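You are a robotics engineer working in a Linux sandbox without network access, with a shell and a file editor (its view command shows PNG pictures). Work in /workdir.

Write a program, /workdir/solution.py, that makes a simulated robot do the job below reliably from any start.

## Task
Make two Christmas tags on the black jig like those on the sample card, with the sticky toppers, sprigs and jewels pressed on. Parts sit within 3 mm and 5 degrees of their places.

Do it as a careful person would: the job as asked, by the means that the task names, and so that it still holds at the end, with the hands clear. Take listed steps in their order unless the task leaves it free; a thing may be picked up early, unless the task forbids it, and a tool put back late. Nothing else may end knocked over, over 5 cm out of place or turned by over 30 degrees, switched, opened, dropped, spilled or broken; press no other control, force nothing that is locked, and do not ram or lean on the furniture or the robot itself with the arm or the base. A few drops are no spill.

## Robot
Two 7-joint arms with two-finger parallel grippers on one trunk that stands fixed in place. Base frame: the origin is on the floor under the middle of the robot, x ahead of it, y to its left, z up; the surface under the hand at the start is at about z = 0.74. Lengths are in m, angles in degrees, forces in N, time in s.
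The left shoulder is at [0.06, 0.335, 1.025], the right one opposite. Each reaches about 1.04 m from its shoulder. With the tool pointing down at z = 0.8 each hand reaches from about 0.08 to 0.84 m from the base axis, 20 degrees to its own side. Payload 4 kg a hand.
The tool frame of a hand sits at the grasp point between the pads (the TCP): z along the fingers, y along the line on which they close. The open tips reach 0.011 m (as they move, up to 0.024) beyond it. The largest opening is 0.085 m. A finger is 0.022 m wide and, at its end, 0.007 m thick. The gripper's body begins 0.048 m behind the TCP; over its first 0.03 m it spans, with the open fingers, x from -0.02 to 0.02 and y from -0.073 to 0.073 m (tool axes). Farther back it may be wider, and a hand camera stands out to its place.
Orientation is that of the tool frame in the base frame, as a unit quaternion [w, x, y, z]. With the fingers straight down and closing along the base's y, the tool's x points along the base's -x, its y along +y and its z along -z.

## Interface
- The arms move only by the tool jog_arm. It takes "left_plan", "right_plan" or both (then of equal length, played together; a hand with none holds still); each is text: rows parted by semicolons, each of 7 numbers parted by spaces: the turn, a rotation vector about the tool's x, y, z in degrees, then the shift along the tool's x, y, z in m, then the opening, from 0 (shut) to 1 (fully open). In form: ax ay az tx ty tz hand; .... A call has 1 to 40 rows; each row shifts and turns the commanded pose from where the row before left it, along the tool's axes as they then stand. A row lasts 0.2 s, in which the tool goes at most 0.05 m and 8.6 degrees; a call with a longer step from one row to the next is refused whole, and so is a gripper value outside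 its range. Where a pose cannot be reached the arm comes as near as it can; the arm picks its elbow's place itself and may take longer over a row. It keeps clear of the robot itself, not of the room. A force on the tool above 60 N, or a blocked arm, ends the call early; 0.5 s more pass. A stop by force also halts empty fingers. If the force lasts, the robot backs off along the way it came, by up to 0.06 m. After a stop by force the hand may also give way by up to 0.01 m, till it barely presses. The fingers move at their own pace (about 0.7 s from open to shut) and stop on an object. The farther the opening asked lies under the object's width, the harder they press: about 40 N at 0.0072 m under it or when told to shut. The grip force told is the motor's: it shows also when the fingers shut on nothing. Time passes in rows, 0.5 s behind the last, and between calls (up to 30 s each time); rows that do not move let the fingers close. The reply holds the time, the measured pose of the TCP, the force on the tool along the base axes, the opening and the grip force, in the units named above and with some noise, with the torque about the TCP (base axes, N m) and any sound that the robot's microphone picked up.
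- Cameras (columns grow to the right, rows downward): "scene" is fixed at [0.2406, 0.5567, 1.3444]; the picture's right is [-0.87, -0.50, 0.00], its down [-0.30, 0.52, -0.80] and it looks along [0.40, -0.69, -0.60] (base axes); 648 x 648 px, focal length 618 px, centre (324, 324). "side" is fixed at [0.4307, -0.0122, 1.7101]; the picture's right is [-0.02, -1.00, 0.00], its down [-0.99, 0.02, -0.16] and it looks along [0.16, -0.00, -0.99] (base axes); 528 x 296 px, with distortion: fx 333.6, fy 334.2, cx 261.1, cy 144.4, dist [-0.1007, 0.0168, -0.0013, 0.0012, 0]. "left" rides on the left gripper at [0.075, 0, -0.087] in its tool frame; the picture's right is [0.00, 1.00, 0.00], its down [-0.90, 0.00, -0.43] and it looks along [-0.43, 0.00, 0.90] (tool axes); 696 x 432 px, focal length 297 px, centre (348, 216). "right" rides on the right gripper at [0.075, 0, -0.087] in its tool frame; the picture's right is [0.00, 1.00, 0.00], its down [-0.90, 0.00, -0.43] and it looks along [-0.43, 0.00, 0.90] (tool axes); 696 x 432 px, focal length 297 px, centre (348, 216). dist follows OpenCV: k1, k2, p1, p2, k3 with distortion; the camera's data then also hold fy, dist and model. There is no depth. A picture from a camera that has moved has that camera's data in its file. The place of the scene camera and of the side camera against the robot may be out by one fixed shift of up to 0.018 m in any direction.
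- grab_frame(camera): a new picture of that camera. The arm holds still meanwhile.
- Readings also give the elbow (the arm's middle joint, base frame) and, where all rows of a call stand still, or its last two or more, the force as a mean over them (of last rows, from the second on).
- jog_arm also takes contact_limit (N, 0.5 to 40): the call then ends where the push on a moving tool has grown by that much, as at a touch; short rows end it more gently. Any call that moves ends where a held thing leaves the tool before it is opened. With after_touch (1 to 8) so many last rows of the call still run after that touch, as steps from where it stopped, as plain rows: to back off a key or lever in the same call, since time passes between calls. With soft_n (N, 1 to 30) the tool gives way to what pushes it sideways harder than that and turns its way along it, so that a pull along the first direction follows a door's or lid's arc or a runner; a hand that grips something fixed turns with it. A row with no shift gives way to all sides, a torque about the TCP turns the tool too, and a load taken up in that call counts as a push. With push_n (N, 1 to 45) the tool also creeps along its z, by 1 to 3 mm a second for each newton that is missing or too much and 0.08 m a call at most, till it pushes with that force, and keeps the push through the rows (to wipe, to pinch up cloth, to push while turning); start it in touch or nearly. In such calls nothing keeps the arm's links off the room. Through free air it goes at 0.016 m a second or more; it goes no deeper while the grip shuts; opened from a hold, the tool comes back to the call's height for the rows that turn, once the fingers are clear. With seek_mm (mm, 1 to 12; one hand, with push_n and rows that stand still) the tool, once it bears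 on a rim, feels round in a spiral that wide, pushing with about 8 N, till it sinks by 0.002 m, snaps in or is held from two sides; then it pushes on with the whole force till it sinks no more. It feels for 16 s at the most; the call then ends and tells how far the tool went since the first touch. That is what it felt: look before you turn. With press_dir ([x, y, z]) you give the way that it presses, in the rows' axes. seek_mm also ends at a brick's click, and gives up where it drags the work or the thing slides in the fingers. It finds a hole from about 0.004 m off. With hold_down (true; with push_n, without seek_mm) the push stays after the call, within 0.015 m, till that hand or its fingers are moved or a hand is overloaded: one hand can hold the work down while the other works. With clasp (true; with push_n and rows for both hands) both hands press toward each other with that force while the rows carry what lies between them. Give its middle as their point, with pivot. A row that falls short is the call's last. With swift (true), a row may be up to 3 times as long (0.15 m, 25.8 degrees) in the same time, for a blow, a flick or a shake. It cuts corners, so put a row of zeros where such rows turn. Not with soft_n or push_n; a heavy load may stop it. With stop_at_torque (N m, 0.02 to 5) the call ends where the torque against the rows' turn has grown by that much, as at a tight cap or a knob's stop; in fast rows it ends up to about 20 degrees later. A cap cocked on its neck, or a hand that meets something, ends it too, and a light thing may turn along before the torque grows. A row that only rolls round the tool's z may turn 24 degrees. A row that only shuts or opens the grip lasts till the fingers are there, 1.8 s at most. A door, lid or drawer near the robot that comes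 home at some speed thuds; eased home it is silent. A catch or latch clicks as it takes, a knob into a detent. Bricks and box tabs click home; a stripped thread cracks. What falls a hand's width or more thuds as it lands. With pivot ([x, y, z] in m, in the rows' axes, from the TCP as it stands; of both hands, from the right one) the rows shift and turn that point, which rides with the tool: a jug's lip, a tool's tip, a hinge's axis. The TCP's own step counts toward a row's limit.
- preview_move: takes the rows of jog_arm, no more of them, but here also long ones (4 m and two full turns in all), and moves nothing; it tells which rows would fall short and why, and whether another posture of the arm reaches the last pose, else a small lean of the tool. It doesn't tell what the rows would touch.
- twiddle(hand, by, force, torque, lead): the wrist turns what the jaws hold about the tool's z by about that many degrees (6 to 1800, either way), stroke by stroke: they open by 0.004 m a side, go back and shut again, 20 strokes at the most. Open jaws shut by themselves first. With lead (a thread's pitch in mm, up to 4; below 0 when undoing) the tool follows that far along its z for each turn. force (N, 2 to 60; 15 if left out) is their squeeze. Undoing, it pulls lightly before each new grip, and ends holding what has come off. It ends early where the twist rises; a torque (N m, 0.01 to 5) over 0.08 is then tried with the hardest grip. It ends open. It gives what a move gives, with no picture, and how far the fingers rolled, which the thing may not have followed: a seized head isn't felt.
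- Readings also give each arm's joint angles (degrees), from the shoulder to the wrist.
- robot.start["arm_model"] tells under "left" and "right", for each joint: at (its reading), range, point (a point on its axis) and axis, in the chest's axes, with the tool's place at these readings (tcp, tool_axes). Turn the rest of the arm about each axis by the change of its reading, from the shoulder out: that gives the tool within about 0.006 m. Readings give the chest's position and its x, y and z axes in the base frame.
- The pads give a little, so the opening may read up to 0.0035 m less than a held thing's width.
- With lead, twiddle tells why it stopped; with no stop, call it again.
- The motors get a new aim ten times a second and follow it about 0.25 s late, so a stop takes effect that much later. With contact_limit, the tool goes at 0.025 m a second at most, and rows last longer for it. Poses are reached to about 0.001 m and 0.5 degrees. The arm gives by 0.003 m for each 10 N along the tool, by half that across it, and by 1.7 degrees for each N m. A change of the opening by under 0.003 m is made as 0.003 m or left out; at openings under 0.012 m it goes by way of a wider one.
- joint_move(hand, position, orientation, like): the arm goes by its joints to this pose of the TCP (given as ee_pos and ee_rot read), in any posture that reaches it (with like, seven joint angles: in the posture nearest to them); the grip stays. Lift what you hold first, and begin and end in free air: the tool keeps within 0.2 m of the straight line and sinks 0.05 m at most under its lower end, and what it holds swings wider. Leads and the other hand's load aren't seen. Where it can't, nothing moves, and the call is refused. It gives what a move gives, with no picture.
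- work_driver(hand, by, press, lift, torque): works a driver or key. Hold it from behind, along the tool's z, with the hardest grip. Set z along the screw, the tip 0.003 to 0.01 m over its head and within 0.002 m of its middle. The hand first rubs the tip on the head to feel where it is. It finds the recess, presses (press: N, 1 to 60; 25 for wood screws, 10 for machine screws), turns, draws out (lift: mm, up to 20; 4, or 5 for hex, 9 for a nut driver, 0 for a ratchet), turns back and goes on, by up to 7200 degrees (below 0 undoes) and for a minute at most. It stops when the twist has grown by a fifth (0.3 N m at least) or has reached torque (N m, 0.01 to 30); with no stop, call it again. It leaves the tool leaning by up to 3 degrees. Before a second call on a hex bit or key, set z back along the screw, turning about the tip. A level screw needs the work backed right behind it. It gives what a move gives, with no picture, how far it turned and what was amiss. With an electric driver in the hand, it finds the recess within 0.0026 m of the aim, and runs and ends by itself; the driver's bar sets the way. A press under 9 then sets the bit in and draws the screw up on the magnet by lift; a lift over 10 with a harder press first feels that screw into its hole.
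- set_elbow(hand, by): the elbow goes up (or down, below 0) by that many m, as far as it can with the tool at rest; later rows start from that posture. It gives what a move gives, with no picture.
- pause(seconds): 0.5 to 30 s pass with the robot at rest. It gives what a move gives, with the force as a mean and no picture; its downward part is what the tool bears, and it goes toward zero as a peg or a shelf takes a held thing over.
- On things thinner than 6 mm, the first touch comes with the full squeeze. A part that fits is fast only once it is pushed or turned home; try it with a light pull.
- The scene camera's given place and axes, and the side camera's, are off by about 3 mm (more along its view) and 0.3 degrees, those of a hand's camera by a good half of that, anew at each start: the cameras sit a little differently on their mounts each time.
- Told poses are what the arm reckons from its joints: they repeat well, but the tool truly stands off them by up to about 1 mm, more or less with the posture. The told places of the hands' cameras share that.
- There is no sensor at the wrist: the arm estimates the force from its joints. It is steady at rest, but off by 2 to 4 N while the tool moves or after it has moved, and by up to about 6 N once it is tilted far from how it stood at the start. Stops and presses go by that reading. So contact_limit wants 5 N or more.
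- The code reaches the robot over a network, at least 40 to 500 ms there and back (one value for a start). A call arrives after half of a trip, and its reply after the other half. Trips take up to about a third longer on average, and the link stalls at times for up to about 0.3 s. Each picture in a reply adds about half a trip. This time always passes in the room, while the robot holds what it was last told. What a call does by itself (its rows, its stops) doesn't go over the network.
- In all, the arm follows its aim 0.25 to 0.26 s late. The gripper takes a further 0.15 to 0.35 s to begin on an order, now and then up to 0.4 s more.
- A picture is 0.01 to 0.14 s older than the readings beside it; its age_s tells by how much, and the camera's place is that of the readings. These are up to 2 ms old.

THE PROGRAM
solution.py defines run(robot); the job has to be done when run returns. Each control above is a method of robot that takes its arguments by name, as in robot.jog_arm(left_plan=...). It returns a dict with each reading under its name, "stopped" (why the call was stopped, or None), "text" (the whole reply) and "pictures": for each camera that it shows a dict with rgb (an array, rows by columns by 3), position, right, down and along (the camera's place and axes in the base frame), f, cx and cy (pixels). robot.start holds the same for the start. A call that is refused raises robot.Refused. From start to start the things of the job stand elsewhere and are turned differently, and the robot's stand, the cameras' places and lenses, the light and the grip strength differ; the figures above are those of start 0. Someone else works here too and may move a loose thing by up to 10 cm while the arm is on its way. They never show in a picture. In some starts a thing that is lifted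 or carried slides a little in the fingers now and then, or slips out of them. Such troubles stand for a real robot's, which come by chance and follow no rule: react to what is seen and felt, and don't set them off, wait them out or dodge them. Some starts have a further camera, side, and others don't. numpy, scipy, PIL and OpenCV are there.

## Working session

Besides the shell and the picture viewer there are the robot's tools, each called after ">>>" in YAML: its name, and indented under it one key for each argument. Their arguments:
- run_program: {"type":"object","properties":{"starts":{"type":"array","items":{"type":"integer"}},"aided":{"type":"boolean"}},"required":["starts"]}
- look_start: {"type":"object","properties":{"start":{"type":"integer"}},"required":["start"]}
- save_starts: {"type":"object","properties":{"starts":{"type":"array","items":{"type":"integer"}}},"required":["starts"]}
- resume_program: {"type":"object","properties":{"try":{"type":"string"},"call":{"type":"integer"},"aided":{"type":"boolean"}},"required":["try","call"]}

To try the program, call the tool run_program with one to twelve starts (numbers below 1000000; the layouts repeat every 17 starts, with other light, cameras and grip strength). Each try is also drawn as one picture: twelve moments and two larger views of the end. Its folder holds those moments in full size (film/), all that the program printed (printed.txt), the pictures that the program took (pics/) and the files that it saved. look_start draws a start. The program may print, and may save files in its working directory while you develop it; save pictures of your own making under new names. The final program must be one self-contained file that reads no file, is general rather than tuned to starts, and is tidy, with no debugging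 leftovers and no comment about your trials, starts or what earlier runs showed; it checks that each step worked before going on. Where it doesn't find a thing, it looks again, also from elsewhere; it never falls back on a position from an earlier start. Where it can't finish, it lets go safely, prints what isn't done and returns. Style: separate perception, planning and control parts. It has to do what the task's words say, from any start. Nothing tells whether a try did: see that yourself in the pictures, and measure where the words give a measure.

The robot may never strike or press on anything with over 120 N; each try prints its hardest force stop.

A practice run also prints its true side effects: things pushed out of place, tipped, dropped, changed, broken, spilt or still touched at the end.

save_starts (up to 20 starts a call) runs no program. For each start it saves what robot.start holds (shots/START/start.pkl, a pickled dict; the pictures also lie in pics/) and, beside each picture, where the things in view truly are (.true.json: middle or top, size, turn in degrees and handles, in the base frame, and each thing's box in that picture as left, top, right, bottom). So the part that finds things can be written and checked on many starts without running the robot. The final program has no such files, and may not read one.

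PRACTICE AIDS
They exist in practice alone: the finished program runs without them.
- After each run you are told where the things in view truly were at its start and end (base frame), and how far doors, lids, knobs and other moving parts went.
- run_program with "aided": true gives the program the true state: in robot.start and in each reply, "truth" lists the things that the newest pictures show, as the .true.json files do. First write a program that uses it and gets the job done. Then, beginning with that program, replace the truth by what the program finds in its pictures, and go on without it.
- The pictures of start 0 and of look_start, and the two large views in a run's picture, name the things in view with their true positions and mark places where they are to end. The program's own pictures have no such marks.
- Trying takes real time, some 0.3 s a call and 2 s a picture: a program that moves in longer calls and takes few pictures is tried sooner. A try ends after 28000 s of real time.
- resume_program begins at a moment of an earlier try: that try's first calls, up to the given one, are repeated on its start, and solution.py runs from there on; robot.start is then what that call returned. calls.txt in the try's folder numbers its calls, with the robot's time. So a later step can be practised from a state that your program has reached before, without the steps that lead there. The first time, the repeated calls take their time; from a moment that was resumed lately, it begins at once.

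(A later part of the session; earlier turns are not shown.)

```bash
cd /workdir && cat src/f_job.py && cat build.sh && cat dev.py
```

```text
# --------------------------------------------------------------------------------------
# The job
# --------------------------------------------------------------------------------------

PRESS_FORCE = 7.0
ROCKS = np.radians([0, 15, -15, 24, -24, 15, -15, 24, -24])  # to peel the fingers off a part that clings
TRIES = 7
APPROACHES = 6      # at most in one try
BENCH_DEPTH = 0.26  # beyond the jig's middle stand the leaflets
CARRY_HEIGHT = TABLE + 0.036
SEARCH_SPOTS = [(0.04, 0.19), (0.1, 0.27), (-0.04, 0.27), (0.04, 0.08), (-0.08, 0.12), (0.04, -0.05), (0.04, -0.19)]
SAMPLE_TAGS = {RAINBOW_TAG: [0.006, 0.043, CARD_TOP, 0], BURGUNDY_TAG: [0.006, -0.043, CARD_TOP, 0]}
SAMPLE_STATIONS = [(180, 0, 0, 0.09), (0, 0.03, 0, 0.06), (0, 0, 0, 0.09), (180, 0, 0.04, 0.09), (0, 0, 0.04, 0.07),
                   (0, 0, -0.04, 0.07), (180, 0, -0.04, 0.09)]
NUDGES = MM * np.array([(0, 0), (0, 1), (0, -1), (1, 0), (-1, 0), (0, 0), (0, 1.5), (0, -1.5)])
LEVELS = TABLE + np.array([PEDESTAL_TOP, 11 * MM, 0])
LOOSE_SHAPES = list(dict.fromkeys(part.shape for part in TAGS + sum(TRIMMINGS.values(), [])))


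@dataclass(eq=False)
class Task:
    """One part to put in its place: a tag on its pad, or a trimming on its tag."""
    part: Part
    base: "Task"                # the task of the tag under it; None for a tag
    place: np.ndarray           # in the frame of the tag, or of the jig
    sample: np.ndarray          # where its like lies on the sample card
    pose: np.ndarray = None     # where it lies, once it is in its place
    left_at: np.ndarray = None  # where a hand last had it
    snags: tuple = ()           # spots where the fingers could not go down beside it
    failures: int = 0
    laid: bool = False
    pressed: bool = False

    @property
    def done(self):
        return self.laid and (self.base is None or self.pressed)

    def __str__(self):
        return self.part.shape.name + (f" on the {self.base}" if self.base else "")


class Job:
    def __init__(self, robot):
        self.robot = robot
        self.arms = {side: Arm(robot, side) for side in (1, -1)}
        self.jig = self.card = None
        self.tasks = []
        self.board_yaw = {1: 0.0, -1: 0.0}

    def arm(self, side):
        """The arm of this side, with the other one out of its way."""
        self.arms[-side].park()
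        return self.arms[side]

    def side_of(self, point):
        return 1 if point[1] > self.jig[1] else -1

    def target(self, task):
        return compose(task.base.pose if task.base else self.jig, task.place)

    # ---- Getting to know the bench ----

    def find_fixture(self, shape, spots):
        """Look down on spots in turn till the shape is seen."""
        for x, y in spots:
            arm = self.arm(1 if y > 0 else -1)
            view = arm.look_from(np.array([x, y, TABLE + 0.22, easy_yaw(arm.side, (x, y))]))
            found = search(shape, view, np.array([x + 0.05, y, TABLE, 0]), 0.22, np.radians(32))
            if found and found[0][1] > SURE:
                return found[0][0]
        raise Trouble(f"the {shape.name} was not found")

    def calibrate(self, arm):
        """Learn the arm's height error by touching a pad, and its camera's place and colour cast
        from views of the jig with the hand turned different ways."""
        pad = compose(self.jig, [0, arm.side * PAD_OFFSET, PAD_TOP + tip_reach(0), 0])
        arm.travel(pad + [0, 0, 0.025, 0], 0)
        if not arm.feel_down(pad[2] - 0.02, step=4 * MM):
            raise Trouble("the jig was not felt")
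        arm.rise_to(arm.pose[2] + 3 * MM)
        if not arm.feel_down(arm.pose[2] - 3 * MM - OVERSHOOT):
            raise Trouble("the jig was not felt")
        arm.set_height(arm.pose[2] - pad[2])

        rows, places, yaws = [], [], []
        for yaw in np.radians([0, 180, 90, 135, 45]):
            view = arm.look_from(self.jig + [0, 0, 0.125, arm.side * yaw])
            pose, _ = track(JIG, view, self.jig, reach=12 * MM, swing=np.radians(3))
            pose = refine(JIG, [view], pose, free_height=True)
            if JIG.quality(view, pose) > SURE:
                rows.append(np.c_[-view.tool[1], np.eye(3)[:, :2]])
                places.append(pose[:3] - TABLE * UP)
                yaws.append(pose[3])
            if len(rows) == 2:
                solution = np.linalg.lstsq(np.vstack(rows), np.concatenate(places), rcond=None)[0]
                arm.mount_error, arm.gains = solution[:3], colour_gains(view, pose)
                self.jig = np.r_[solution[3:], TABLE, np.mean(yaws)]
                return
        raise Trouble("the jig was not seen clearly")

    def read_sample(self, tag):
        """Add the tasks for one tag, with the places that its trimmings have on the sample."""
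        kinds = TRIMMINGS[tag.shape]
        guess = compose(self.card, SAMPLE_TAGS[tag.shape])
        arm, views = self.arm(self.side_of(guess)), []
        for yaw, dx, dy, z in SAMPLE_STATIONS:
            views.append(arm.look_from(np.r_[guess[:2] + [dx, dy], TABLE + z, np.radians(yaw)]))
            found = len(views) > 2 and read_trimmings(tag.shape, [part.shape for part in kinds], views, guess)
            if found:
                sample, poses = found
                base = Task(tag, None, np.array([0, arm.side * PAD_OFFSET, PAD_TOP, 0]), sample)
                self.tasks.append(base)
                self.tasks += [Task(part, base, relative(sample, pose), pose) for part, pose in zip(kinds, poses)]
                return
        raise Trouble(f"the sample of the {tag.shape.name} could not be read")

    def prepare(self):
        for arm in self.arms.values():
            arm.unfold()
        self.jig = self.find_fixture(JIG, [(0.55, -0.02), (0.5, 0.15), (0.5, -0.2), (0.65, 0.1), (0.4, -0.05)])
        spots = self.jig[:2] + [(0.08, 0), (0.08, 0.08), (0.08, -0.08), (0, 0.2), (0, -0.2)]
        self.card = self.find_fixture(SAMPLE_CARD, spots)
        for tag in TAGS:
            self.calibrate(self.arm(self.side_of(compose(self.card, SAMPLE_TAGS[tag.shape]))))
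            self.read_sample(tag)

    # ---- Finding a loose part ----

    def settled_things(self):
        """Shapes and poses of the sample's parts and of those in their places."""
        return [(task.part.shape, pose) for task in self.tasks for pose in (task.sample, task.pose) if pose is not None]

    def may_be_loose(self, shape, view, pose):
        """Whether a sighting is on the bench and not of a settled thing of this shape."""
        return relative(self.jig, pose)[0] < BENCH_DEPTH and all(
            apart(along_sight(view, shape, pose, place[2]), place) > 6 * MM
            for other, place in self.settled_things() if other is shape)

    def is_clear(self, pose):
        """Whether a pose lies outside all settled trimmings."""
        return not any(pose[2] < place[2] + 3 * MM and min(np.linalg.norm(footprints([(other, place)]) - pose[:2], axis=1)) < 2 * MM
                       for other, place in self.settled_things() if not other.is_large)

    def is_on_jig(self, pose):
        return np.all(np.abs(relative(self.jig, pose)[:2]) < JIG.outline.max(axis=0))

    def is_raised(self, pose):
        """Whether a part at pose is on a pedestal."""
        return not self.is_on_jig(pose) and pose[2] > LEVELS[:2].mean()

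    def stations(self, task, side):
        """Hand poses to look for a part from, each with the radius to search."""
        if task.left_at is not None:
            for yaw in (0, np.pi / 2):
                yield np.r_[task.left_at[:2], TABLE + 0.11, yaw], 0.08
        for x, y in SEARCH_SPOTS:
            yield np.r_[compose(self.jig, [x, side * y, 0, 0])[:2], TABLE + 0.15, np.pi / 2], 0.2

    def sightings(self, task):
        """Yield (arm, view, pose) wherever the part seems to lie, looking from more and more places."""
        shape, side, tried = task.part.shape, self.side_of(self.target(task)), []
        for spot, radius in self.stations(task, side):
            arm = self.arm(side if abs(spot[1] - self.jig[1]) < 0.06 else self.side_of(spot))
            view = arm.look_from(spot * [1, 1, 1, arm.side])
            for levels, yaw_range, enough in ((LEVELS[:1], np.radians(24), SURE), (LEVELS, np.pi, LIKELY)):
                found = [item for z in levels
                         for item in search(shape, view, np.r_[spot[:2], z, self.board_yaw[side]], radius, yaw_range, 8)
                         if item[1] > enough and self.may_be_loose(shape, view, item[0])]
                for pose, _ in sorted(found, key=lambda item: -item[1])[:2]:
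                    if all(apart(along_sight(view, shape, pose, other[2]), other) > 8 * MM for other in tried):
                        tried.append(pose)
                        yield arm, view, pose

    def obstacles(self, task):
        """Points that cover the jig's pins and the other trimmings that are in their places."""
        laid = [(other.part.shape, other.pose) for other in self.tasks
                if other.base and other.pose is not None and other is not task]
        pins = [pin_footprints(compose(self.jig, [0, side * PAD_OFFSET, 0, 0])) for side in self.arms]
        return np.vstack([footprints(laid), *pins])

    def plan(self, arm, task, source, neighbours):
        """The best transfer that the arm can make, or None."""
        target, fixed = self.target(task), self.obstacles(task)
        near_source = np.vstack([fixed, neighbours, *task.snags])
        refused = []
        for plan in plan_transfers(task.part, arm.side, source, target, near_source, fixed, self.is_raised(source)):
            ends = [compose(end, plan.grip.pose) for end in (source + [0, 0, 0, plan.spin], target)]
            yaws = np.array([end[3] for end in ends])
            if any(np.abs(wrap(yaws - other)).max() < np.radians(10) for other in refused):
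                continue
            if arm.can_reach([(end + [0, 0, z, 0], plan.grip.pitch) for end in ends for z in (0.02, 0, 0.02)]):
                return plan
            refused.append(yaws)
            if len(refused) > 12:
                break
        return None

    def approach(self, arm, task, view, guess):
        """Hover over a sighting and look again. Returns the part's pose and a plan, or None."""
        shape = task.part.shape
        neighbours = footprints((other, pose) for other in LOOSE_SHAPES
                                for pose, quality in search(other, view, np.r_[guess[:2], LEVELS[0], guess[3]], 0.09)
                                if quality > SURE and apart(pose, guess) > shape.radius / 2 + 6 * MM
                                and self.is_raised(pose))
        plan = self.plan(arm, task, guess, neighbours)
        if plan is None:
            return None
        sightings = []
        for go_there in (self.stand_aside, self.hover):
            go_there(arm, plan, guess)
            close = arm.look()
            found = [item for z in LEVELS
                     for item in search(shape, close, along_sight(view, shape, guess, z), 10 * MM, np.radians(8), 1)]
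            pose, quality = max(found, key=lambda item: item[1], default=(None, 0))
            if quality < LIKELY:
                return None
            sightings.append((close, pose))
        pose = triangulate(shape, sightings)
        qualities = [shape.quality(seen, pose) for seen, _ in sightings]
        if max(qualities) < SURE or min(qualities) < LIKELY or not TABLE - 4 * MM < pose[2] < LEVELS[0] + 9 * MM:
            return None
        if not self.may_be_loose(shape, close, pose) or not self.is_clear(pose):
            return None
        if self.is_raised(pose):
            pose = refine(shape, [close], along_sight(close, shape, pose, LEVELS[0]), 0.4 * MM)
        if not (self.is_raised(pose) and self.is_raised(guess)):
            plan = self.plan(arm, task, pose, neighbours)
        return plan and (pose, plan)

    def stand_aside(self, arm, plan, pose):
        """Go to where the part is seen from another angle than from right over it."""
        tcp = compose(np.r_[pose[:2], LEVELS[0] + 0.042, pose[3] + plan.spin], plan.grip.pose)
        ways = [compose(tcp, [0, dy, 0, 0]) for dy in (-0.055, 0.055)]
        arm.travel(min(ways, key=lambda way: apart(way, SHOULDER * [1, arm.side, 1])), MAX_OPENING)

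    def hover(self, arm, plan, pose):
        """Bring the opened fingers over a part, clear of anything on a pedestal."""
        tcp = compose(np.r_[pose[:2], LEVELS[0] + 0.02 + plan.grip.depth, pose[3] + plan.spin], plan.grip.pose)
        arm.opening = min(plan.grip.width + 2 * plan.gap, MAX_OPENING)
        if apart(tcp, arm.pose) > 5 * MM or abs(wrap(tcp[3] - arm.pose[3])) > np.radians(10):
            arm.move(*arm.route(tcp, plan.grip.pitch, tcp[2] + 0.02))
        else:
            arm.move((tcp, plan.grip.pitch))

    # ---- Handling a part ----

    def find(self, task):
        """An arm that has seen the part from close by, the part's pose, and a plan for it."""
        for arm, view, guess in itertools.islice(self.sightings(task), APPROACHES):
            found = self.approach(arm, task, view, guess)
            if found:
                return arm, *found
        task.failures += 2
        raise Trouble("it was not found within reach")

    def seize(self, arm, task, pose, plan):
        """Grip the part that lies at pose. The plan's grip becomes the grip as it came to be."""
        grip, raised = plan.grip, self.is_raised(pose)
        if raised and task.part.shape.symmetry == 1:
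            self.board_yaw[arm.side] = pose[3]
        self.hover(arm, plan, pose)
        task.left_at = pose = pose + [0, 0, 0, plan.spin]
        tcp = compose(pose, grip.pose)
        arm.feel_down(tcp[2] + grip.depth + task.part.shape.height + 4 * MM, step=4 * MM)
        arm.settle(np.r_[tcp[:2], arm.pose[2], tcp[3]], 0.6 * MM)
        if raised:
            stopped = arm.feel_down(tcp[2], step=2 * MM)
            excess = (arm.pose[2] - tcp[2]) * stopped
        else:
            stopped = arm.feel_down(tcp[2] - OVERSHOOT)
            excess = arm.tip_height - pose[2]
            if stopped and excess > -2.5 * MM:
                pose[2], tcp[2] = pose[2] + excess, tcp[2] + excess
        if excess > 2.2 * MM:
            task.snags += (finger_middles(arm.pose, arm.width),)
            raise Trouble("the fingers met something on the way down")
        if raised or task.base:
            arm.settle(tcp, 0.5 * MM)
        if not arm.grasp(grip.width):
            raise Trouble("the fingers did not close on it")
        grip.pose = relative(pose, arm.pose)
        if task.base and self.is_on_jig(pose):
            arm.wiggle()

    def sight_in_hand(self, arm, task, grip):
        """The grip as it is seen to be now; as it was made, if the part can't be made out.
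        Notes where the tag under the part lies."""
        view, gripped = arm.look(), compose(arm.pose, inverse(grip.pose))
        if task.base:
            self.sight_tag(task.base, view)
        floor = min(self.target(task)[2], gripped[2])
< truncated lines 292-342 >
        for angle in ROCKS:
            arm.move((tcp + [0, 0, 4 * MM, 0], touch.pitch), step=0.01)
            arm.settle(tcp + [0, 0, 2 * MM, 0], 0.5 * MM)
            arm.bear_down(tcp[2], PRESS_FORCE + 8 * abs(angle))
            if angle:
                arm.rock(angle, min(shape.radius / 2, FINGER_HALF_WIDTH))
            loaded = arm.look()
            arm.ease_off(4.5 * MM)
            if share_followed(shape, pose, loaded, arm.look()) < 0.4:
                arm.move((overview, touch.pitch), step=0.01)
                if track(shape, arm.look(), pose)[1] > LIKELY:
                    return
        raise Trouble("it clings to the fingers")

    # ---- Checking ----

    def place_views(self, task):
        """Yield views of a task's place from different sides."""
        tag = task.base or task
        middle, arm = (self.target(tag) + self.target(task)) / 2, self.arm(self.side_of(self.target(tag)))
        for dy, yaw in ((0, 0), (0, np.pi / 2), (0.03, 0), (0, np.pi)):
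            yield arm.look_from(np.r_[middle[:2] + [0.03 * np.cos(yaw), dy], TABLE + 0.085, arm.side * yaw])

    def sight_tag(self, tag, view):
        """Whether a tag is seen lying flat between its pins. If so, notes where it lies."""
        shape, target = tag.part.shape, self.target(tag)
        pose, quality = track(shape, view, target, reach=3 * MM, swing=np.radians(3))
        free = refine(shape, [view], pose, 0.4 * MM, free_height=True)
        seated = quality > SURE and free[2] < target[2] + 1.9 * MM and misfit(relative(target, pose)) < 0.7
        if seated:
            tag.pose = pose
        return seated

    def inspect(self, task):
        """Look whether the part and its tag are in their places, and note it."""
        tag, errors, tag_seen = task.base or task, [], False
        for view in self.place_views(task):
            if not self.sight_tag(tag, view):
                continue
            tag_seen = True
            if task is tag:
                break
            pose, quality = track(task.part.shape, view, self.target(task))
            if quality > SURE:
                errors.append(relative(self.target(task), pose))
                if len(errors) > 1 or misfit(errors[0]) < 0.5:
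                    break
        tag.laid = tag_seen
        if not tag_seen:
            tag.pose = None
        elif task.base:
            error = np.mean(errors, axis=0) if errors else None
            task.laid = bool(errors) and misfit(error) < (0.7 if task.failures < 3 and not task.laid else 0.85)
            task.pose = compose(self.target(task), error) if task.laid else None
        return tag.laid and task.laid

    # ---- The whole ----

    def advance(self, task):
        """Take a task one step on, and check that step: lay the part, or else press it on."""
        if task.failures and self.inspect(task) and task.done:
            return
        if task.base and not task.base.laid:
            raise Trouble("its tag is not on the pins")
        if task.laid:
            self.press_on(task)
            task.pressed = True
        else:
            self.put_on(task)
        if not self.inspect(task):
            raise Trouble("it is not in its place")

    def let_go(self, task):
        """Put back what a hand still holds, and lift the hands clear."""
        for arm in self.arms.values():
            if arm.held_width is not None:
                for step in (arm.carry_back, arm.set_down):
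                    with suppress(Trouble, self.robot.Refused):
                        if arm.holding():
                            step()
                task.left_at = arm.pose
                arm.release()
            arm.rise_to(arm.CLEAR_HEIGHT)

    def next_task(self):
        """Lay the parts in the leaflet's order, then press them on, tag by tag and the jewels first."""
        waiting = [task for task in self.tasks
                   if not task.done and task.failures < TRIES and (task.base is None or task.base.laid)]
        to_lay = sorted((task for task in waiting if not task.laid), key=lambda task: task.part.step)
        return next(iter(to_lay + waiting[::-1]), None)

    def work(self):
        self.prepare()
        for task in iter(self.next_task, None):
            try:
                self.advance(task)
            except (Trouble, self.robot.Refused) as trouble:
                print(f"{task}: {trouble}")
                task.failures += 1
                self.let_go(task)
        for arm in self.arms.values():
            arm.park()

    def run(self):
        try:
            self.work()
        except (Trouble, self.robot.Refused) as trouble:
            print(f"Stopped: {trouble}")
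        missing = [str(task) for task in self.tasks if not task.done]
        if sum(task.base is None for task in self.tasks) < len(TAGS):
            print("Not done: both tags")
        else:
            print("Not done: " + ", ".join(missing) if missing else "Both tags are made.")


def run(robot):
    Job(robot).run()
#!/bin/bash
cd /workdir; cat src/[a-h]_*.py > main.py
cp main.py solution.py
if [ -n "$1" ]; then cat "$1" >> solution.py; fi


# ======== development logging (not part of the final program) ========
import pickle, builtins, time as _time
def print(*a, **k):
    if 'file' in k: return builtins.print(*a, **k)
    with open('dev.txt', 'a') as o: builtins.print(*a, file=o)
    if not str(a[0]).startswith((' ', '==', 'calib', 'sample', 'jig')): builtins.print(*a)
def _f(p): return None if p is None else '(%.1f %.1f %.1f %.1f)' % (*(np.array(p[:3]) * 1e3), np.degrees(wrap(p[3])))
_STATE = {'n': 0, 'truth': None, 'tag': '', 'calls': 0, 'arms': {}}
_NAMES = {'berry sprig': 'berry', 'fir sprig': 'fir sprig', 'white topper': 'white joy', 'gold topper': 'gold joy', 'silver jewel': 'silver jewel', 'gold jewel': 'gold jewel', 'rainbow tag': 'thick rainbow', 'burgundy tag': 'thick burgundy'}
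def _true(shape, pose):
    c = [t for t in _STATE['truth'] or [] if _NAMES.get(shape.name, '#') in t['name']]
    return min(c, key=lambda t: apart(t['centre'], pose)) if c else None
def _truth(shape, pose):
    t = _true(shape, pose)
    return 'TRUE %d %d z%d yaw %d tilt %s' % (round(t['centre'][0]*1e3), round(t['centre'][1]*1e3), round(t['foot_top_z'][0]*1e3), t['yaw'] + 90, t['tilt']) if t else ''
class _Robot:
    def __init__(s, r): s._r = r; s.start = r.start; s.Refused = r.Refused
    def __getattr__(s, k):
        f = getattr(s._r, k)
        def g(**a):
            r = f(**a)
            _STATE['calls'] += 1
            h = 'left' if 'left_plan' in a or a.get('hand') == 'left' else 'right'
            if k in ('jog_arm', 'joint_move'):
                rows = a.get(h + '_plan', '').split(';')
                tot = np.array([[float(x) for x in row.split()] for row in rows]).sum(0)[3:6] * 1e3 if k == 'jog_arm' else np.zeros(3)
                with open('log.txt', 'a') as o: print(_STATE['calls'], r['clock'], h, len(rows), 'G' if 'contact_limit' in a else '-', tot.round(1).tolist(), r[h + '_ee_pos'], 'F', r[h + '_wrist_force'], 'w', r[h + '_grip_width'], r[h + '_grip_force'], (r['stopped'] or '')[:90], file=o)
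            if k == 'grab_frame': _STATE['truth'] = r.get('truth')
            elif k == 'preview_move':
                if 'fall short' in r['text']: print('      preview:', r['text'][:160].replace('\n', ' '))
            elif r.get('stopped') and 'as much as was asked' not in r['stopped']: print('      STOP call %d t=%s' % (_STATE['calls'], r['clock']), r[h + '_ee_pos'], r['stopped'][:100])
            return r
        return g
def _wrap(cls, name, after):
    f = getattr(cls, name)
    def g(self, *a, **k):
        r = f(self, *a, **k); after(self, r, *a, **k); return r
    setattr(cls, name, g)
def _look2(self):
    picture = dict(self.robot.grab_frame(camera=self.name)["pictures"][self.name])
    picture["position"] = np.array(picture["position"]) - self.height_error * UP
    import inspect as _i
    who = [f.function for f in _i.stack()[1:3] if f.function not in ('look_from',)][0]
    _STATE['n'] += 1
    small = dict(picture); small['rgb'] = cv2.imencode('.png', picture['rgb'])[1]
    pickle.dump(dict(picture=small, tool=self.tool, width=self.width, mount=self.mount_error, gains=self.gains, truth=_STATE['truth'], who=who, task=_STATE['tag'], side=self.side, call=_STATE['calls']), open('v%03d_%s.pkl' % (_STATE['n'], who), 'wb'))
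    return View(picture, self.tool, self.width, self.mount_error, self.gains)
Arm.look = _look2
_wrap(Job, 'find_fixture', lambda s, r, sh, sp: print(sh.name, _f(r)))
_wrap(Job, 'calibrate', lambda s, r, a: print('calib', a.name, 'h %.1f' % (a.height_error * 1e3), 'mount', (a.mount_error * 1e3).round(1), 'gains', a.gains.round(2), 'jig', _f(s.jig), 't', a.reading['clock']))
_wrap(Job, 'read_sample', lambda s, r, t: print('sample v%d' % _STATE['n'], ' '.join('%s(%.1f %.1f %.1f)' % (k.part.shape.name[:6], *k.place[:2] * 1e3, np.degrees(k.place[3])) for k in s.tasks if k.base and k.base.part is t)))
_wrap(Job, 'approach', lambda s, r, a, t, v, g: print('   approach v%d' % _STATE['n'], _f(g), '->', r and '%s grip %s pitch %.0f spin %.0f off %.1f gap %.1f' % (_f(r[0]), _f(r[1].grip.pose), np.degrees(r[1].grip.pitch), np.degrees(r[1].spin), np.hypot(*r[1].offset[:2]) * 1e3, r[1].gap * 1e3), _truth(t.part.shape, g)))
_wrap(Arm, 'grasp', lambda s, r, w: print('   grasp', r, 'call', _STATE['calls'], 'want %.1f got %.1f force %s' % (w * 1e3, s.width * 1e3, s.reading[s.name + '_grip_force']), 'at', _f(s.pose)))
_VAR = {}
_bd = Arm.bear_down
def _bd2(self, z, force):
    f0, c0 = np.array(self.reading[self.name + '_wrist_force']), _STATE['calls']; _bd(self, z, force)
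    print('   press F', (np.array(self.reading[self.name + '_wrist_force']) - f0).round(1), 'calls', _STATE['calls'] - c0, 'dz %.1f' % ((self.pose[2] - z) * 1e3), _f(self.pose), 'pitch %.0f w %.1f' % (np.degrees(self.pitch), self.width * 1e3), 'call', _STATE['calls'])
Arm.bear_down = _bd2
_sf = share_followed
def share_followed(shape, pose, a, b):
    r = _sf(shape, pose, a, b); t = _true(shape, pose)
    stuck = t and (t['foot_top_z'][0] > .7595 or t['tilt'] > 2)
    print(('%s CLING' % shape.name if r >= .4 or stuck else '   ') + ' followed v%d %.2f' % (_STATE['n'], r), _truth(shape, pose))
    return r
_wrap(Job, 'seize', lambda s, r, a, t, p, plan: print('   seized clear %.1f pitch %.0f' % (plan.grip.clearance * 1e3, np.degrees(plan.grip.pitch))))
_wrap(Job, 'inspect', lambda s, r, t: print('   inspect', r, 'call', _STATE['calls']) if not r else None)
_track, _tri, _held = track, triangulate, track_held
def track(shape, view, guess, **k):
    p, q = _track(shape, view, guess, **k)
    extra = ' freez %.1f' % ((refine(shape, [view], p, 0.4 * MM, free_height=True)[2] - p[2]) * 1e3) if isinstance(shape, Tag) else ''
    print('      track v%d' % _STATE['n'], shape.name, 'rel', _f(relative(guess, p)), 'abs', _f(p), 'q %.2f' % q + extra, _truth(shape, p))
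    return p, q
def track_held(shape, view, gripped, yaw, floor):
    p, q = _held(shape, view, gripped, yaw, floor)
    print('      held v%d' % _STATE['n'], 'slide', _f(relative(np.r_[gripped[:3], yaw], p + [0, 0, 0, yaw - gripped[3]])), 'abs', _f(p), 'q %.2f' % q, _truth(shape, p))
    return p, q
def triangulate(shape, s):
    p = _tri(shape, s); print('      tri', _f(p), 'q', ['%.2f' % shape.quality(v, p) for v, _ in s]); return p
_feel = Arm.feel_down
def _feel2(self, z, **k):
    r = _feel(self, z, **k)
    if r: print('      touch (to %.1f)' % (z * 1e3), _f(self.pose), self.reading[self.name + '_wrist_force'])
    return r
Arm.feel_down = _feel2
_co = Job.advance
def _co2(self, task):
    _STATE['tag'] = str(task); print('==', task, 'PRESS' if task.laid else 'LAY', task.failures, _f(self.target(task)), 't', max(a.reading['clock'] for a in self.arms.values()), 'cpu %.0f' % _time.process_time(), 'call', _STATE['calls']); _co(self, task)
Job.advance = _co2
def run(robot):
    job = Job(_Robot(robot)); job.run()
    pickle.dump([(str(t), t.place, t.pose) for t in job.tasks], open('tasks.pkl', 'wb'))
    print('END t', max(a.reading['clock'] for a in job.arms.values()), 'cpu %.0f' % _time.process_time(), 'call', _STATE['calls'])
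    if robot.start.get('truth') is not None: final_check(job)
def final_check(job):
    """Measure the placed parts against the sample's true layout, then stand each tag on edge."""
    robot, arms = job.robot._r, job.arms
    SAMPLE = {'gold joy': [(-4.2, .3, -1.2)], 'gold jewel': [(31.2, 14.1, 0), (-29, -17.2, 0), (-40.9, 6.1, 0)], 'white joy': [(-4.2, 0, 0)], 'berry': [(-40.8, 8.3, 0)], 'fir sprig': [(30.7, 3.2, 8.2)], 'silver jewel': [(-30.8, -18, 0)]}
    Arm.feel_down = _feel
    for task in job.tasks:
        if task.base or not task.done: continue
        side = job.side_of(task.pose); arm = job.arm(side); pose = task.pose
        def state():
            ts = robot.grab_frame(camera=arm.name)['truth']
            tag = min((t for t in ts if 'thick' in t['name']), key=lambda t: np.linalg.norm(np.array(t['centre']) - arm.tool[0]))
            return tag, [t for t in ts if any(k in t['name'] for k in SAMPLE) and np.linalg.norm(np.array(t['centre']) - tag['centre']) < .05]
        tcp = np.r_[pose[:2], .756 - .005 + tip_reach(.058), pose[3]]
        arm.travel(tcp + [0, 0, .04, 0], .066); tag, before = state()
        tp = lambda t: np.r_[t['centre'], np.radians(t['yaw'] + 90)]
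        out = []
        for t in before:
            r = relative(tp(tag), tp(t)); key = [k for k in SAMPLE if k in t['name']][0]
            w = min(SAMPLE[key], key=lambda w: apart(w, r * 1e3))
            out.append('%s %.1f%s%s' % (key[:6], apart(w, r * 1e3), '' if 'jewel' in key else '/%.0f' % (np.degrees(r[3]) - w[2]), ' TILT%d' % t['tilt'] if t['tilt'] > 1 else ''))
        print('FINAL', tag['name'], 'z', tag['foot_top_z'], ', '.join(out))
        arm.feel_down(tcp[2], step=.003); arm.settle(tcp, .0007); arm.grasp(.058)
        local = lambda t: (np.array(t['centre']) - arm.tool[0]) @ arm.tool[1]
        mine = [k for k in job.tasks if k.base is task and k.pose is not None]
        was = [local(min(before, key=lambda t: apart(t['centre'], k.pose))) - local(tag) for k in mine]
        try:
            arm.move((tcp + [0, 0, .02, 0], 0), step=.004)
            arm.move((np.array([.55, side * .2, .95, 0]), 0), step=.02)
            arm.move((np.array([.62, side * .2, .95, 0]), np.radians(80)), step=.02)
            arm.reading = robot.pause(seconds=1); tag, after = state()
            print('BONDS tilt', tag['tilt'], ', '.join('%s %s' % (k.part.shape.name[:6], 'ok' if any(np.linalg.norm(local(t) - local(tag) - w) < .004 for t in after) else 'LOST') for k, w in zip(mine, was)))
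            arm.move((np.array([.55, side * .2, .95, 0]), 0), step=.02)
            arm.move((np.array([.40, side * .15, .80, 0]), 0), step=.02); arm.set_down(); arm.release()
        except Trouble as e: print('BONDS test broke off:', e); arm.release()
        arm.park()
```

```bash
cd /workdir && sed -n 280,350p src/f_job.py && cat src/b_perception.py
```

```text
            raise Trouble("the fingers did not close on it")
        grip.pose = relative(pose, arm.pose)
        if task.base and self.is_on_jig(pose):
            arm.wiggle()

    def sight_in_hand(self, arm, task, grip):
        """The grip as it is seen to be now; as it was made, if the part can't be made out.
        Notes where the tag under the part lies."""
        view, gripped = arm.look(), compose(arm.pose, inverse(grip.pose))
        if task.base:
            self.sight_tag(task.base, view)
        floor = min(self.target(task)[2], gripped[2])
        pose, quality = track_held(task.part.shape.in_hand, view, gripped, arm.pose[3], floor)
        return Grip(relative(pose, arm.pose), grip.pitch, grip.width) if quality > LIKELY else grip

    def lay(self, arm, task, plan):
        """Carry the held part to its place, line it up by sight and lower it till it touches."""
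        stand_off = plan.grip.depth if task.base else 0  # beside a pad there is room for the fingertips
        above = compose(compose(self.target(task), plan.offset), plan.grip.pose) + [0, 0, stand_off + 11 * MM, 0]
        carry = CARRY_HEIGHT + plan.grip.depth + plan.grip.pose[2]
        arm.move(*arm.route(above, plan.grip.pitch, carry), step=0.02)
        grip = self.sight_in_hand(arm, task, plan.grip)
        for nudge in NUDGES:
            offset = plan.offset + np.r_[turn(grip.pose[3]) @ [*nudge, 0], 0]
            tcp = compose(compose(self.target(task), offset), grip.pose) + [0, 0, stand_off, 0]
            arm.settle(tcp + [0, 0, 8.5 * MM, 0])
            if task.base and not arm.feel_down(tcp[2] + 3 * MM, step=2 * MM):
                arm.settle(np.r_[tcp[:2], arm.pose[2], tcp[3]])
            arm.feel_down(tcp[2] - OVERSHOOT)
            grip = self.sight_in_hand(arm, task, plan.grip)
            error = relative(compose(self.target(task), offset), compose(arm.pose, inverse(grip.pose)))
            if error[2] < stand_off + 2 * MM:
                if task.base and misfit(error) > 0.6:
                    tcp = compose(compose(self.target(task), offset), grip.pose)
                    arm.settle(np.r_[tcp[:2], arm.pose[2], tcp[3]])
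                return
            arm.rise_to(tcp[2] + 8.5 * MM)
        raise Trouble("it would not go down in its place")

    def put_on(self, task):
        arm, pose, plan = self.find(task)
        for other in self.tasks:
            if other.base is (task.base or task):
                other.pressed = False  # the fingers may knock it loose
        self.seize(arm, task, pose, plan)
        self.lay(arm, task, plan)
        arm.release()
        task.left_at = arm.pose

    def press_on(self, task):
        """Press a laid trimming onto its tag from above, and see to it that it stays behind."""
        shape, arm = task.part.shape, self.arm(self.side_of(task.base.pose))
        touch = plan_press(shape, arm.side, task.pose, self.obstacles(task))
        if touch is None:
            raise Trouble("it is out of reach")
        overview = compose(task.pose, touch.pose) + [0, 0, 0.035, 0]
        arm.rise_to(overview[2])
        arm.opening = touch.width
        arm.move(*arm.route(overview, touch.pitch, overview[2]))
        pose, quality = track(shape, arm.look(), task.pose)
        if quality < LIKELY:
            raise Trouble("it is not seen where it was laid")
        tcp = compose(pose, touch.pose)
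        for angle in ROCKS:
            arm.move((tcp + [0, 0, 4 * MM, 0], touch.pitch), step=0.01)
            arm.settle(tcp + [0, 0, 2 * MM, 0], 0.5 * MM)
            arm.bear_down(tcp[2], PRESS_FORCE + 8 * abs(angle))
            if angle:
                arm.rock(angle, min(shape.radius / 2, FINGER_HALF_WIDTH))
            loaded = arm.look()
            arm.ease_off(4.5 * MM)
# --------------------------------------------------------------------------------------
# Perception: pictures
# --------------------------------------------------------------------------------------

class View:
    """A picture from a hand camera that can be read at points in space."""

    def __init__(self, picture, tool, opening, mount_error, gains):
        """tool is the TCP's place and axes, mount_error the camera's offset from its told place
        in tool axes, and gains undo its colour cast."""
        self.tool = tool
        self.axes = np.array([picture["right"], picture["down"], picture["along"]], float)
        self.told_origin = np.array(picture["position"], float)
        self.mount_error = mount_error
        self.focal = picture["f"]
        self.centre = np.array([picture["cx"], picture["cy"]]) - 0.5
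        rgb = cv2.GaussianBlur((picture["rgb"] * gains).astype(np.float32), (0, 0), 0.6)
        self.image = np.dstack([rgb, self._past_the_gripper(rgb.shape[:2], opening)])

    @property
    def origin(self):
        return self.told_origin + self.tool[1] @ self.mount_error

    def _pixels(self, points):
        local = (points - self.origin) @ self.axes.T
        return local[..., :2] / np.maximum(local[..., 2:], 1e-3) * self.focal + self.centre

    def _past_the_gripper(self, shape, opening):
        """1 where the picture shows the room, 0 where it shows the gripper."""
        gap, tip = opening / 2 - 0.5 * MM, tip_reach(opening)
        blocks = [((-0.02, 0.02), (-0.04, 0.04), (-0.07, -0.055))]
        for side in (-1, 1):
            blocks += [((-0.0115, 0.0115), (side * gap, side * (gap + 0.009)), (tip - 0.04, tip)),
                       ((-0.009, 0.009), (side * gap, side * (gap + 0.015)), (tip - 0.04, tip - 0.006)),
                       ((-0.015, 0.016), (side * (gap + 0.001), side * (gap + 0.018)), (-0.06, tip - 0.036)),
                       ((-0.02, 0.021), (side * (gap + 0.002), side * (gap + 0.036)), (-0.06, tip - 0.049))]
        mask = np.ones(shape, np.float32)
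        for block in blocks:
            corners = np.array(list(itertools.product(*block))) @ self.tool[1].T + self.tool[0]
            cv2.fillConvexPoly(mask, cv2.convexHull(self._pixels(corners).round().astype(np.int32)), 0)
        return mask

    def read(self, points):
        """Colours at an array of points (rows, columns, 3), and which of them are in sight."""
        pixels = self._pixels(points).astype(np.float32)
        values = cv2.remap(self.image, pixels[..., 0], pixels[..., 1], cv2.INTER_LINEAR)
        return values[..., :3], values[..., 3] > 0.99

    def from_above(self, middle, radius, z, step):
        """The level z round middle as a map: its points, colours and which are in sight."""
        ticks = np.arange(-radius, radius, step)
        x, y = np.meshgrid(middle[0] + ticks, middle[1] + ticks, indexing="ij")
        points = np.dstack([x, y, np.full_like(x, z)])
        return (points, *self.read(points))


def chroma(rgb):
    """Colour without brightness."""
    return (rgb + 4) / (rgb + 4).sum(axis=-1, keepdims=True)


def contrast(first, second):
    """How much two colours differ: 0 for not at all, toward 1 for a strong edge."""
    step = np.linalg.norm(first - second, axis=-1) / ((first + second).mean(axis=-1) / 2 + 40)
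    return step / (step + 0.25)


def colour_contrast(first, second):
    """Like contrast, but a change of hue counts for much more than one of brightness."""
    hue = np.linalg.norm(chroma(first) - chroma(second), axis=-1) / 0.04
    brightness = np.log((first.sum(axis=-1) + 30) / (second.sum(axis=-1) + 30)) / 0.35
    step = np.hypot(hue, brightness)
    return step / (step + 1.5)


def weighted_mean(values, weights):
    return (values * weights).sum(axis=1) / np.maximum(weights.sum(axis=1), 1e-6)


class Drawing:
    """A small top view of a thing, in mm about its middle."""
    STEP = 0.125

    def __init__(self, half_size):
        self.half = int(half_size / self.STEP)
        self.rgb = np.zeros((2 * self.half + 1, 2 * self.half + 1, 3), np.uint8)

    @property
    def mask(self):
        return self.rgb.any(axis=2)

    def _cells(self, points):
        return (np.array(points, float)[:, ::-1] / self.STEP + self.half).round().astype(np.int32)

    def polygon(self, colour, corners):
        cv2.fillPoly(self.rgb, [self._cells(corners)], colour)

    def box(self, colour, x, y, half_x, half_y):
        self.polygon(colour, [(x + a * half_x, y + b * half_y) for a, b in ((1, 1), (1, -1), (-1, -1), (-1, 1))])

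    def stroke(self, colour, width, points):
        """A smooth line through points; a single point gives a dot."""
        points = np.array(points, float)
        if len(points) > 2:
            along = np.r_[0, np.cumsum(np.linalg.norm(np.diff(points, axis=0), axis=1) ** 0.5)]
            points = CubicSpline(along, points, bc_type="natural")(np.linspace(0, along[-1], 200))
        cells = self._cells(np.vstack([points, points[-1:]]))
        cv2.polylines(self.rgb, [cells], False, colour, int(width / self.STEP))

    def backing(self, colour, border, rounding=2.0):
        """Lay a sheet under what is drawn, cut out with this border."""
        grown = ndimage.distance_transform_edt(~self.mask) * self.STEP < border + rounding
        sheet = ndimage.distance_transform_edt(ndimage.binary_fill_holes(grown)) * self.STEP > rounding
        self.rgb[sheet & ~self.mask] = colour

    def outline(self):
        """Points along the outer edge, in m."""
        contours, _ = cv2.findContours(self.mask.astype(np.uint8), cv2.RETR_EXTERNAL, cv2.CHAIN_APPROX_NONE)
        return (max(contours, key=len)[::4, 0, ::-1] - self.half) * self.STEP * MM

    def render(self, step, yaw=0.0):
        """Colours and mask on a grid of this step (m), for the thing turned by yaw."""
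        shrink = self.STEP * MM / step
        size = 2 * int(self.half * shrink / 2) * 2 + 1
        layers = np.dstack([self.rgb, self.mask]).astype(np.float32)
        layers = cv2.resize(layers, (2 * size, 2 * size), interpolation=cv2.INTER_AREA)
        scale = shrink * len(self.rgb) / (2 * size)
        matrix = cv2.getRotationMatrix2D((size - 0.5, size - 0.5), np.degrees(yaw), scale)
        matrix[:, 2] += (size - 1) / 2 - (size - 0.5)
        layers = cv2.warpAffine(layers, matrix, (size, size))
        return layers[..., :3] / np.maximum(layers[..., 3:], 1e-3), layers[..., 3] > 0.8
```

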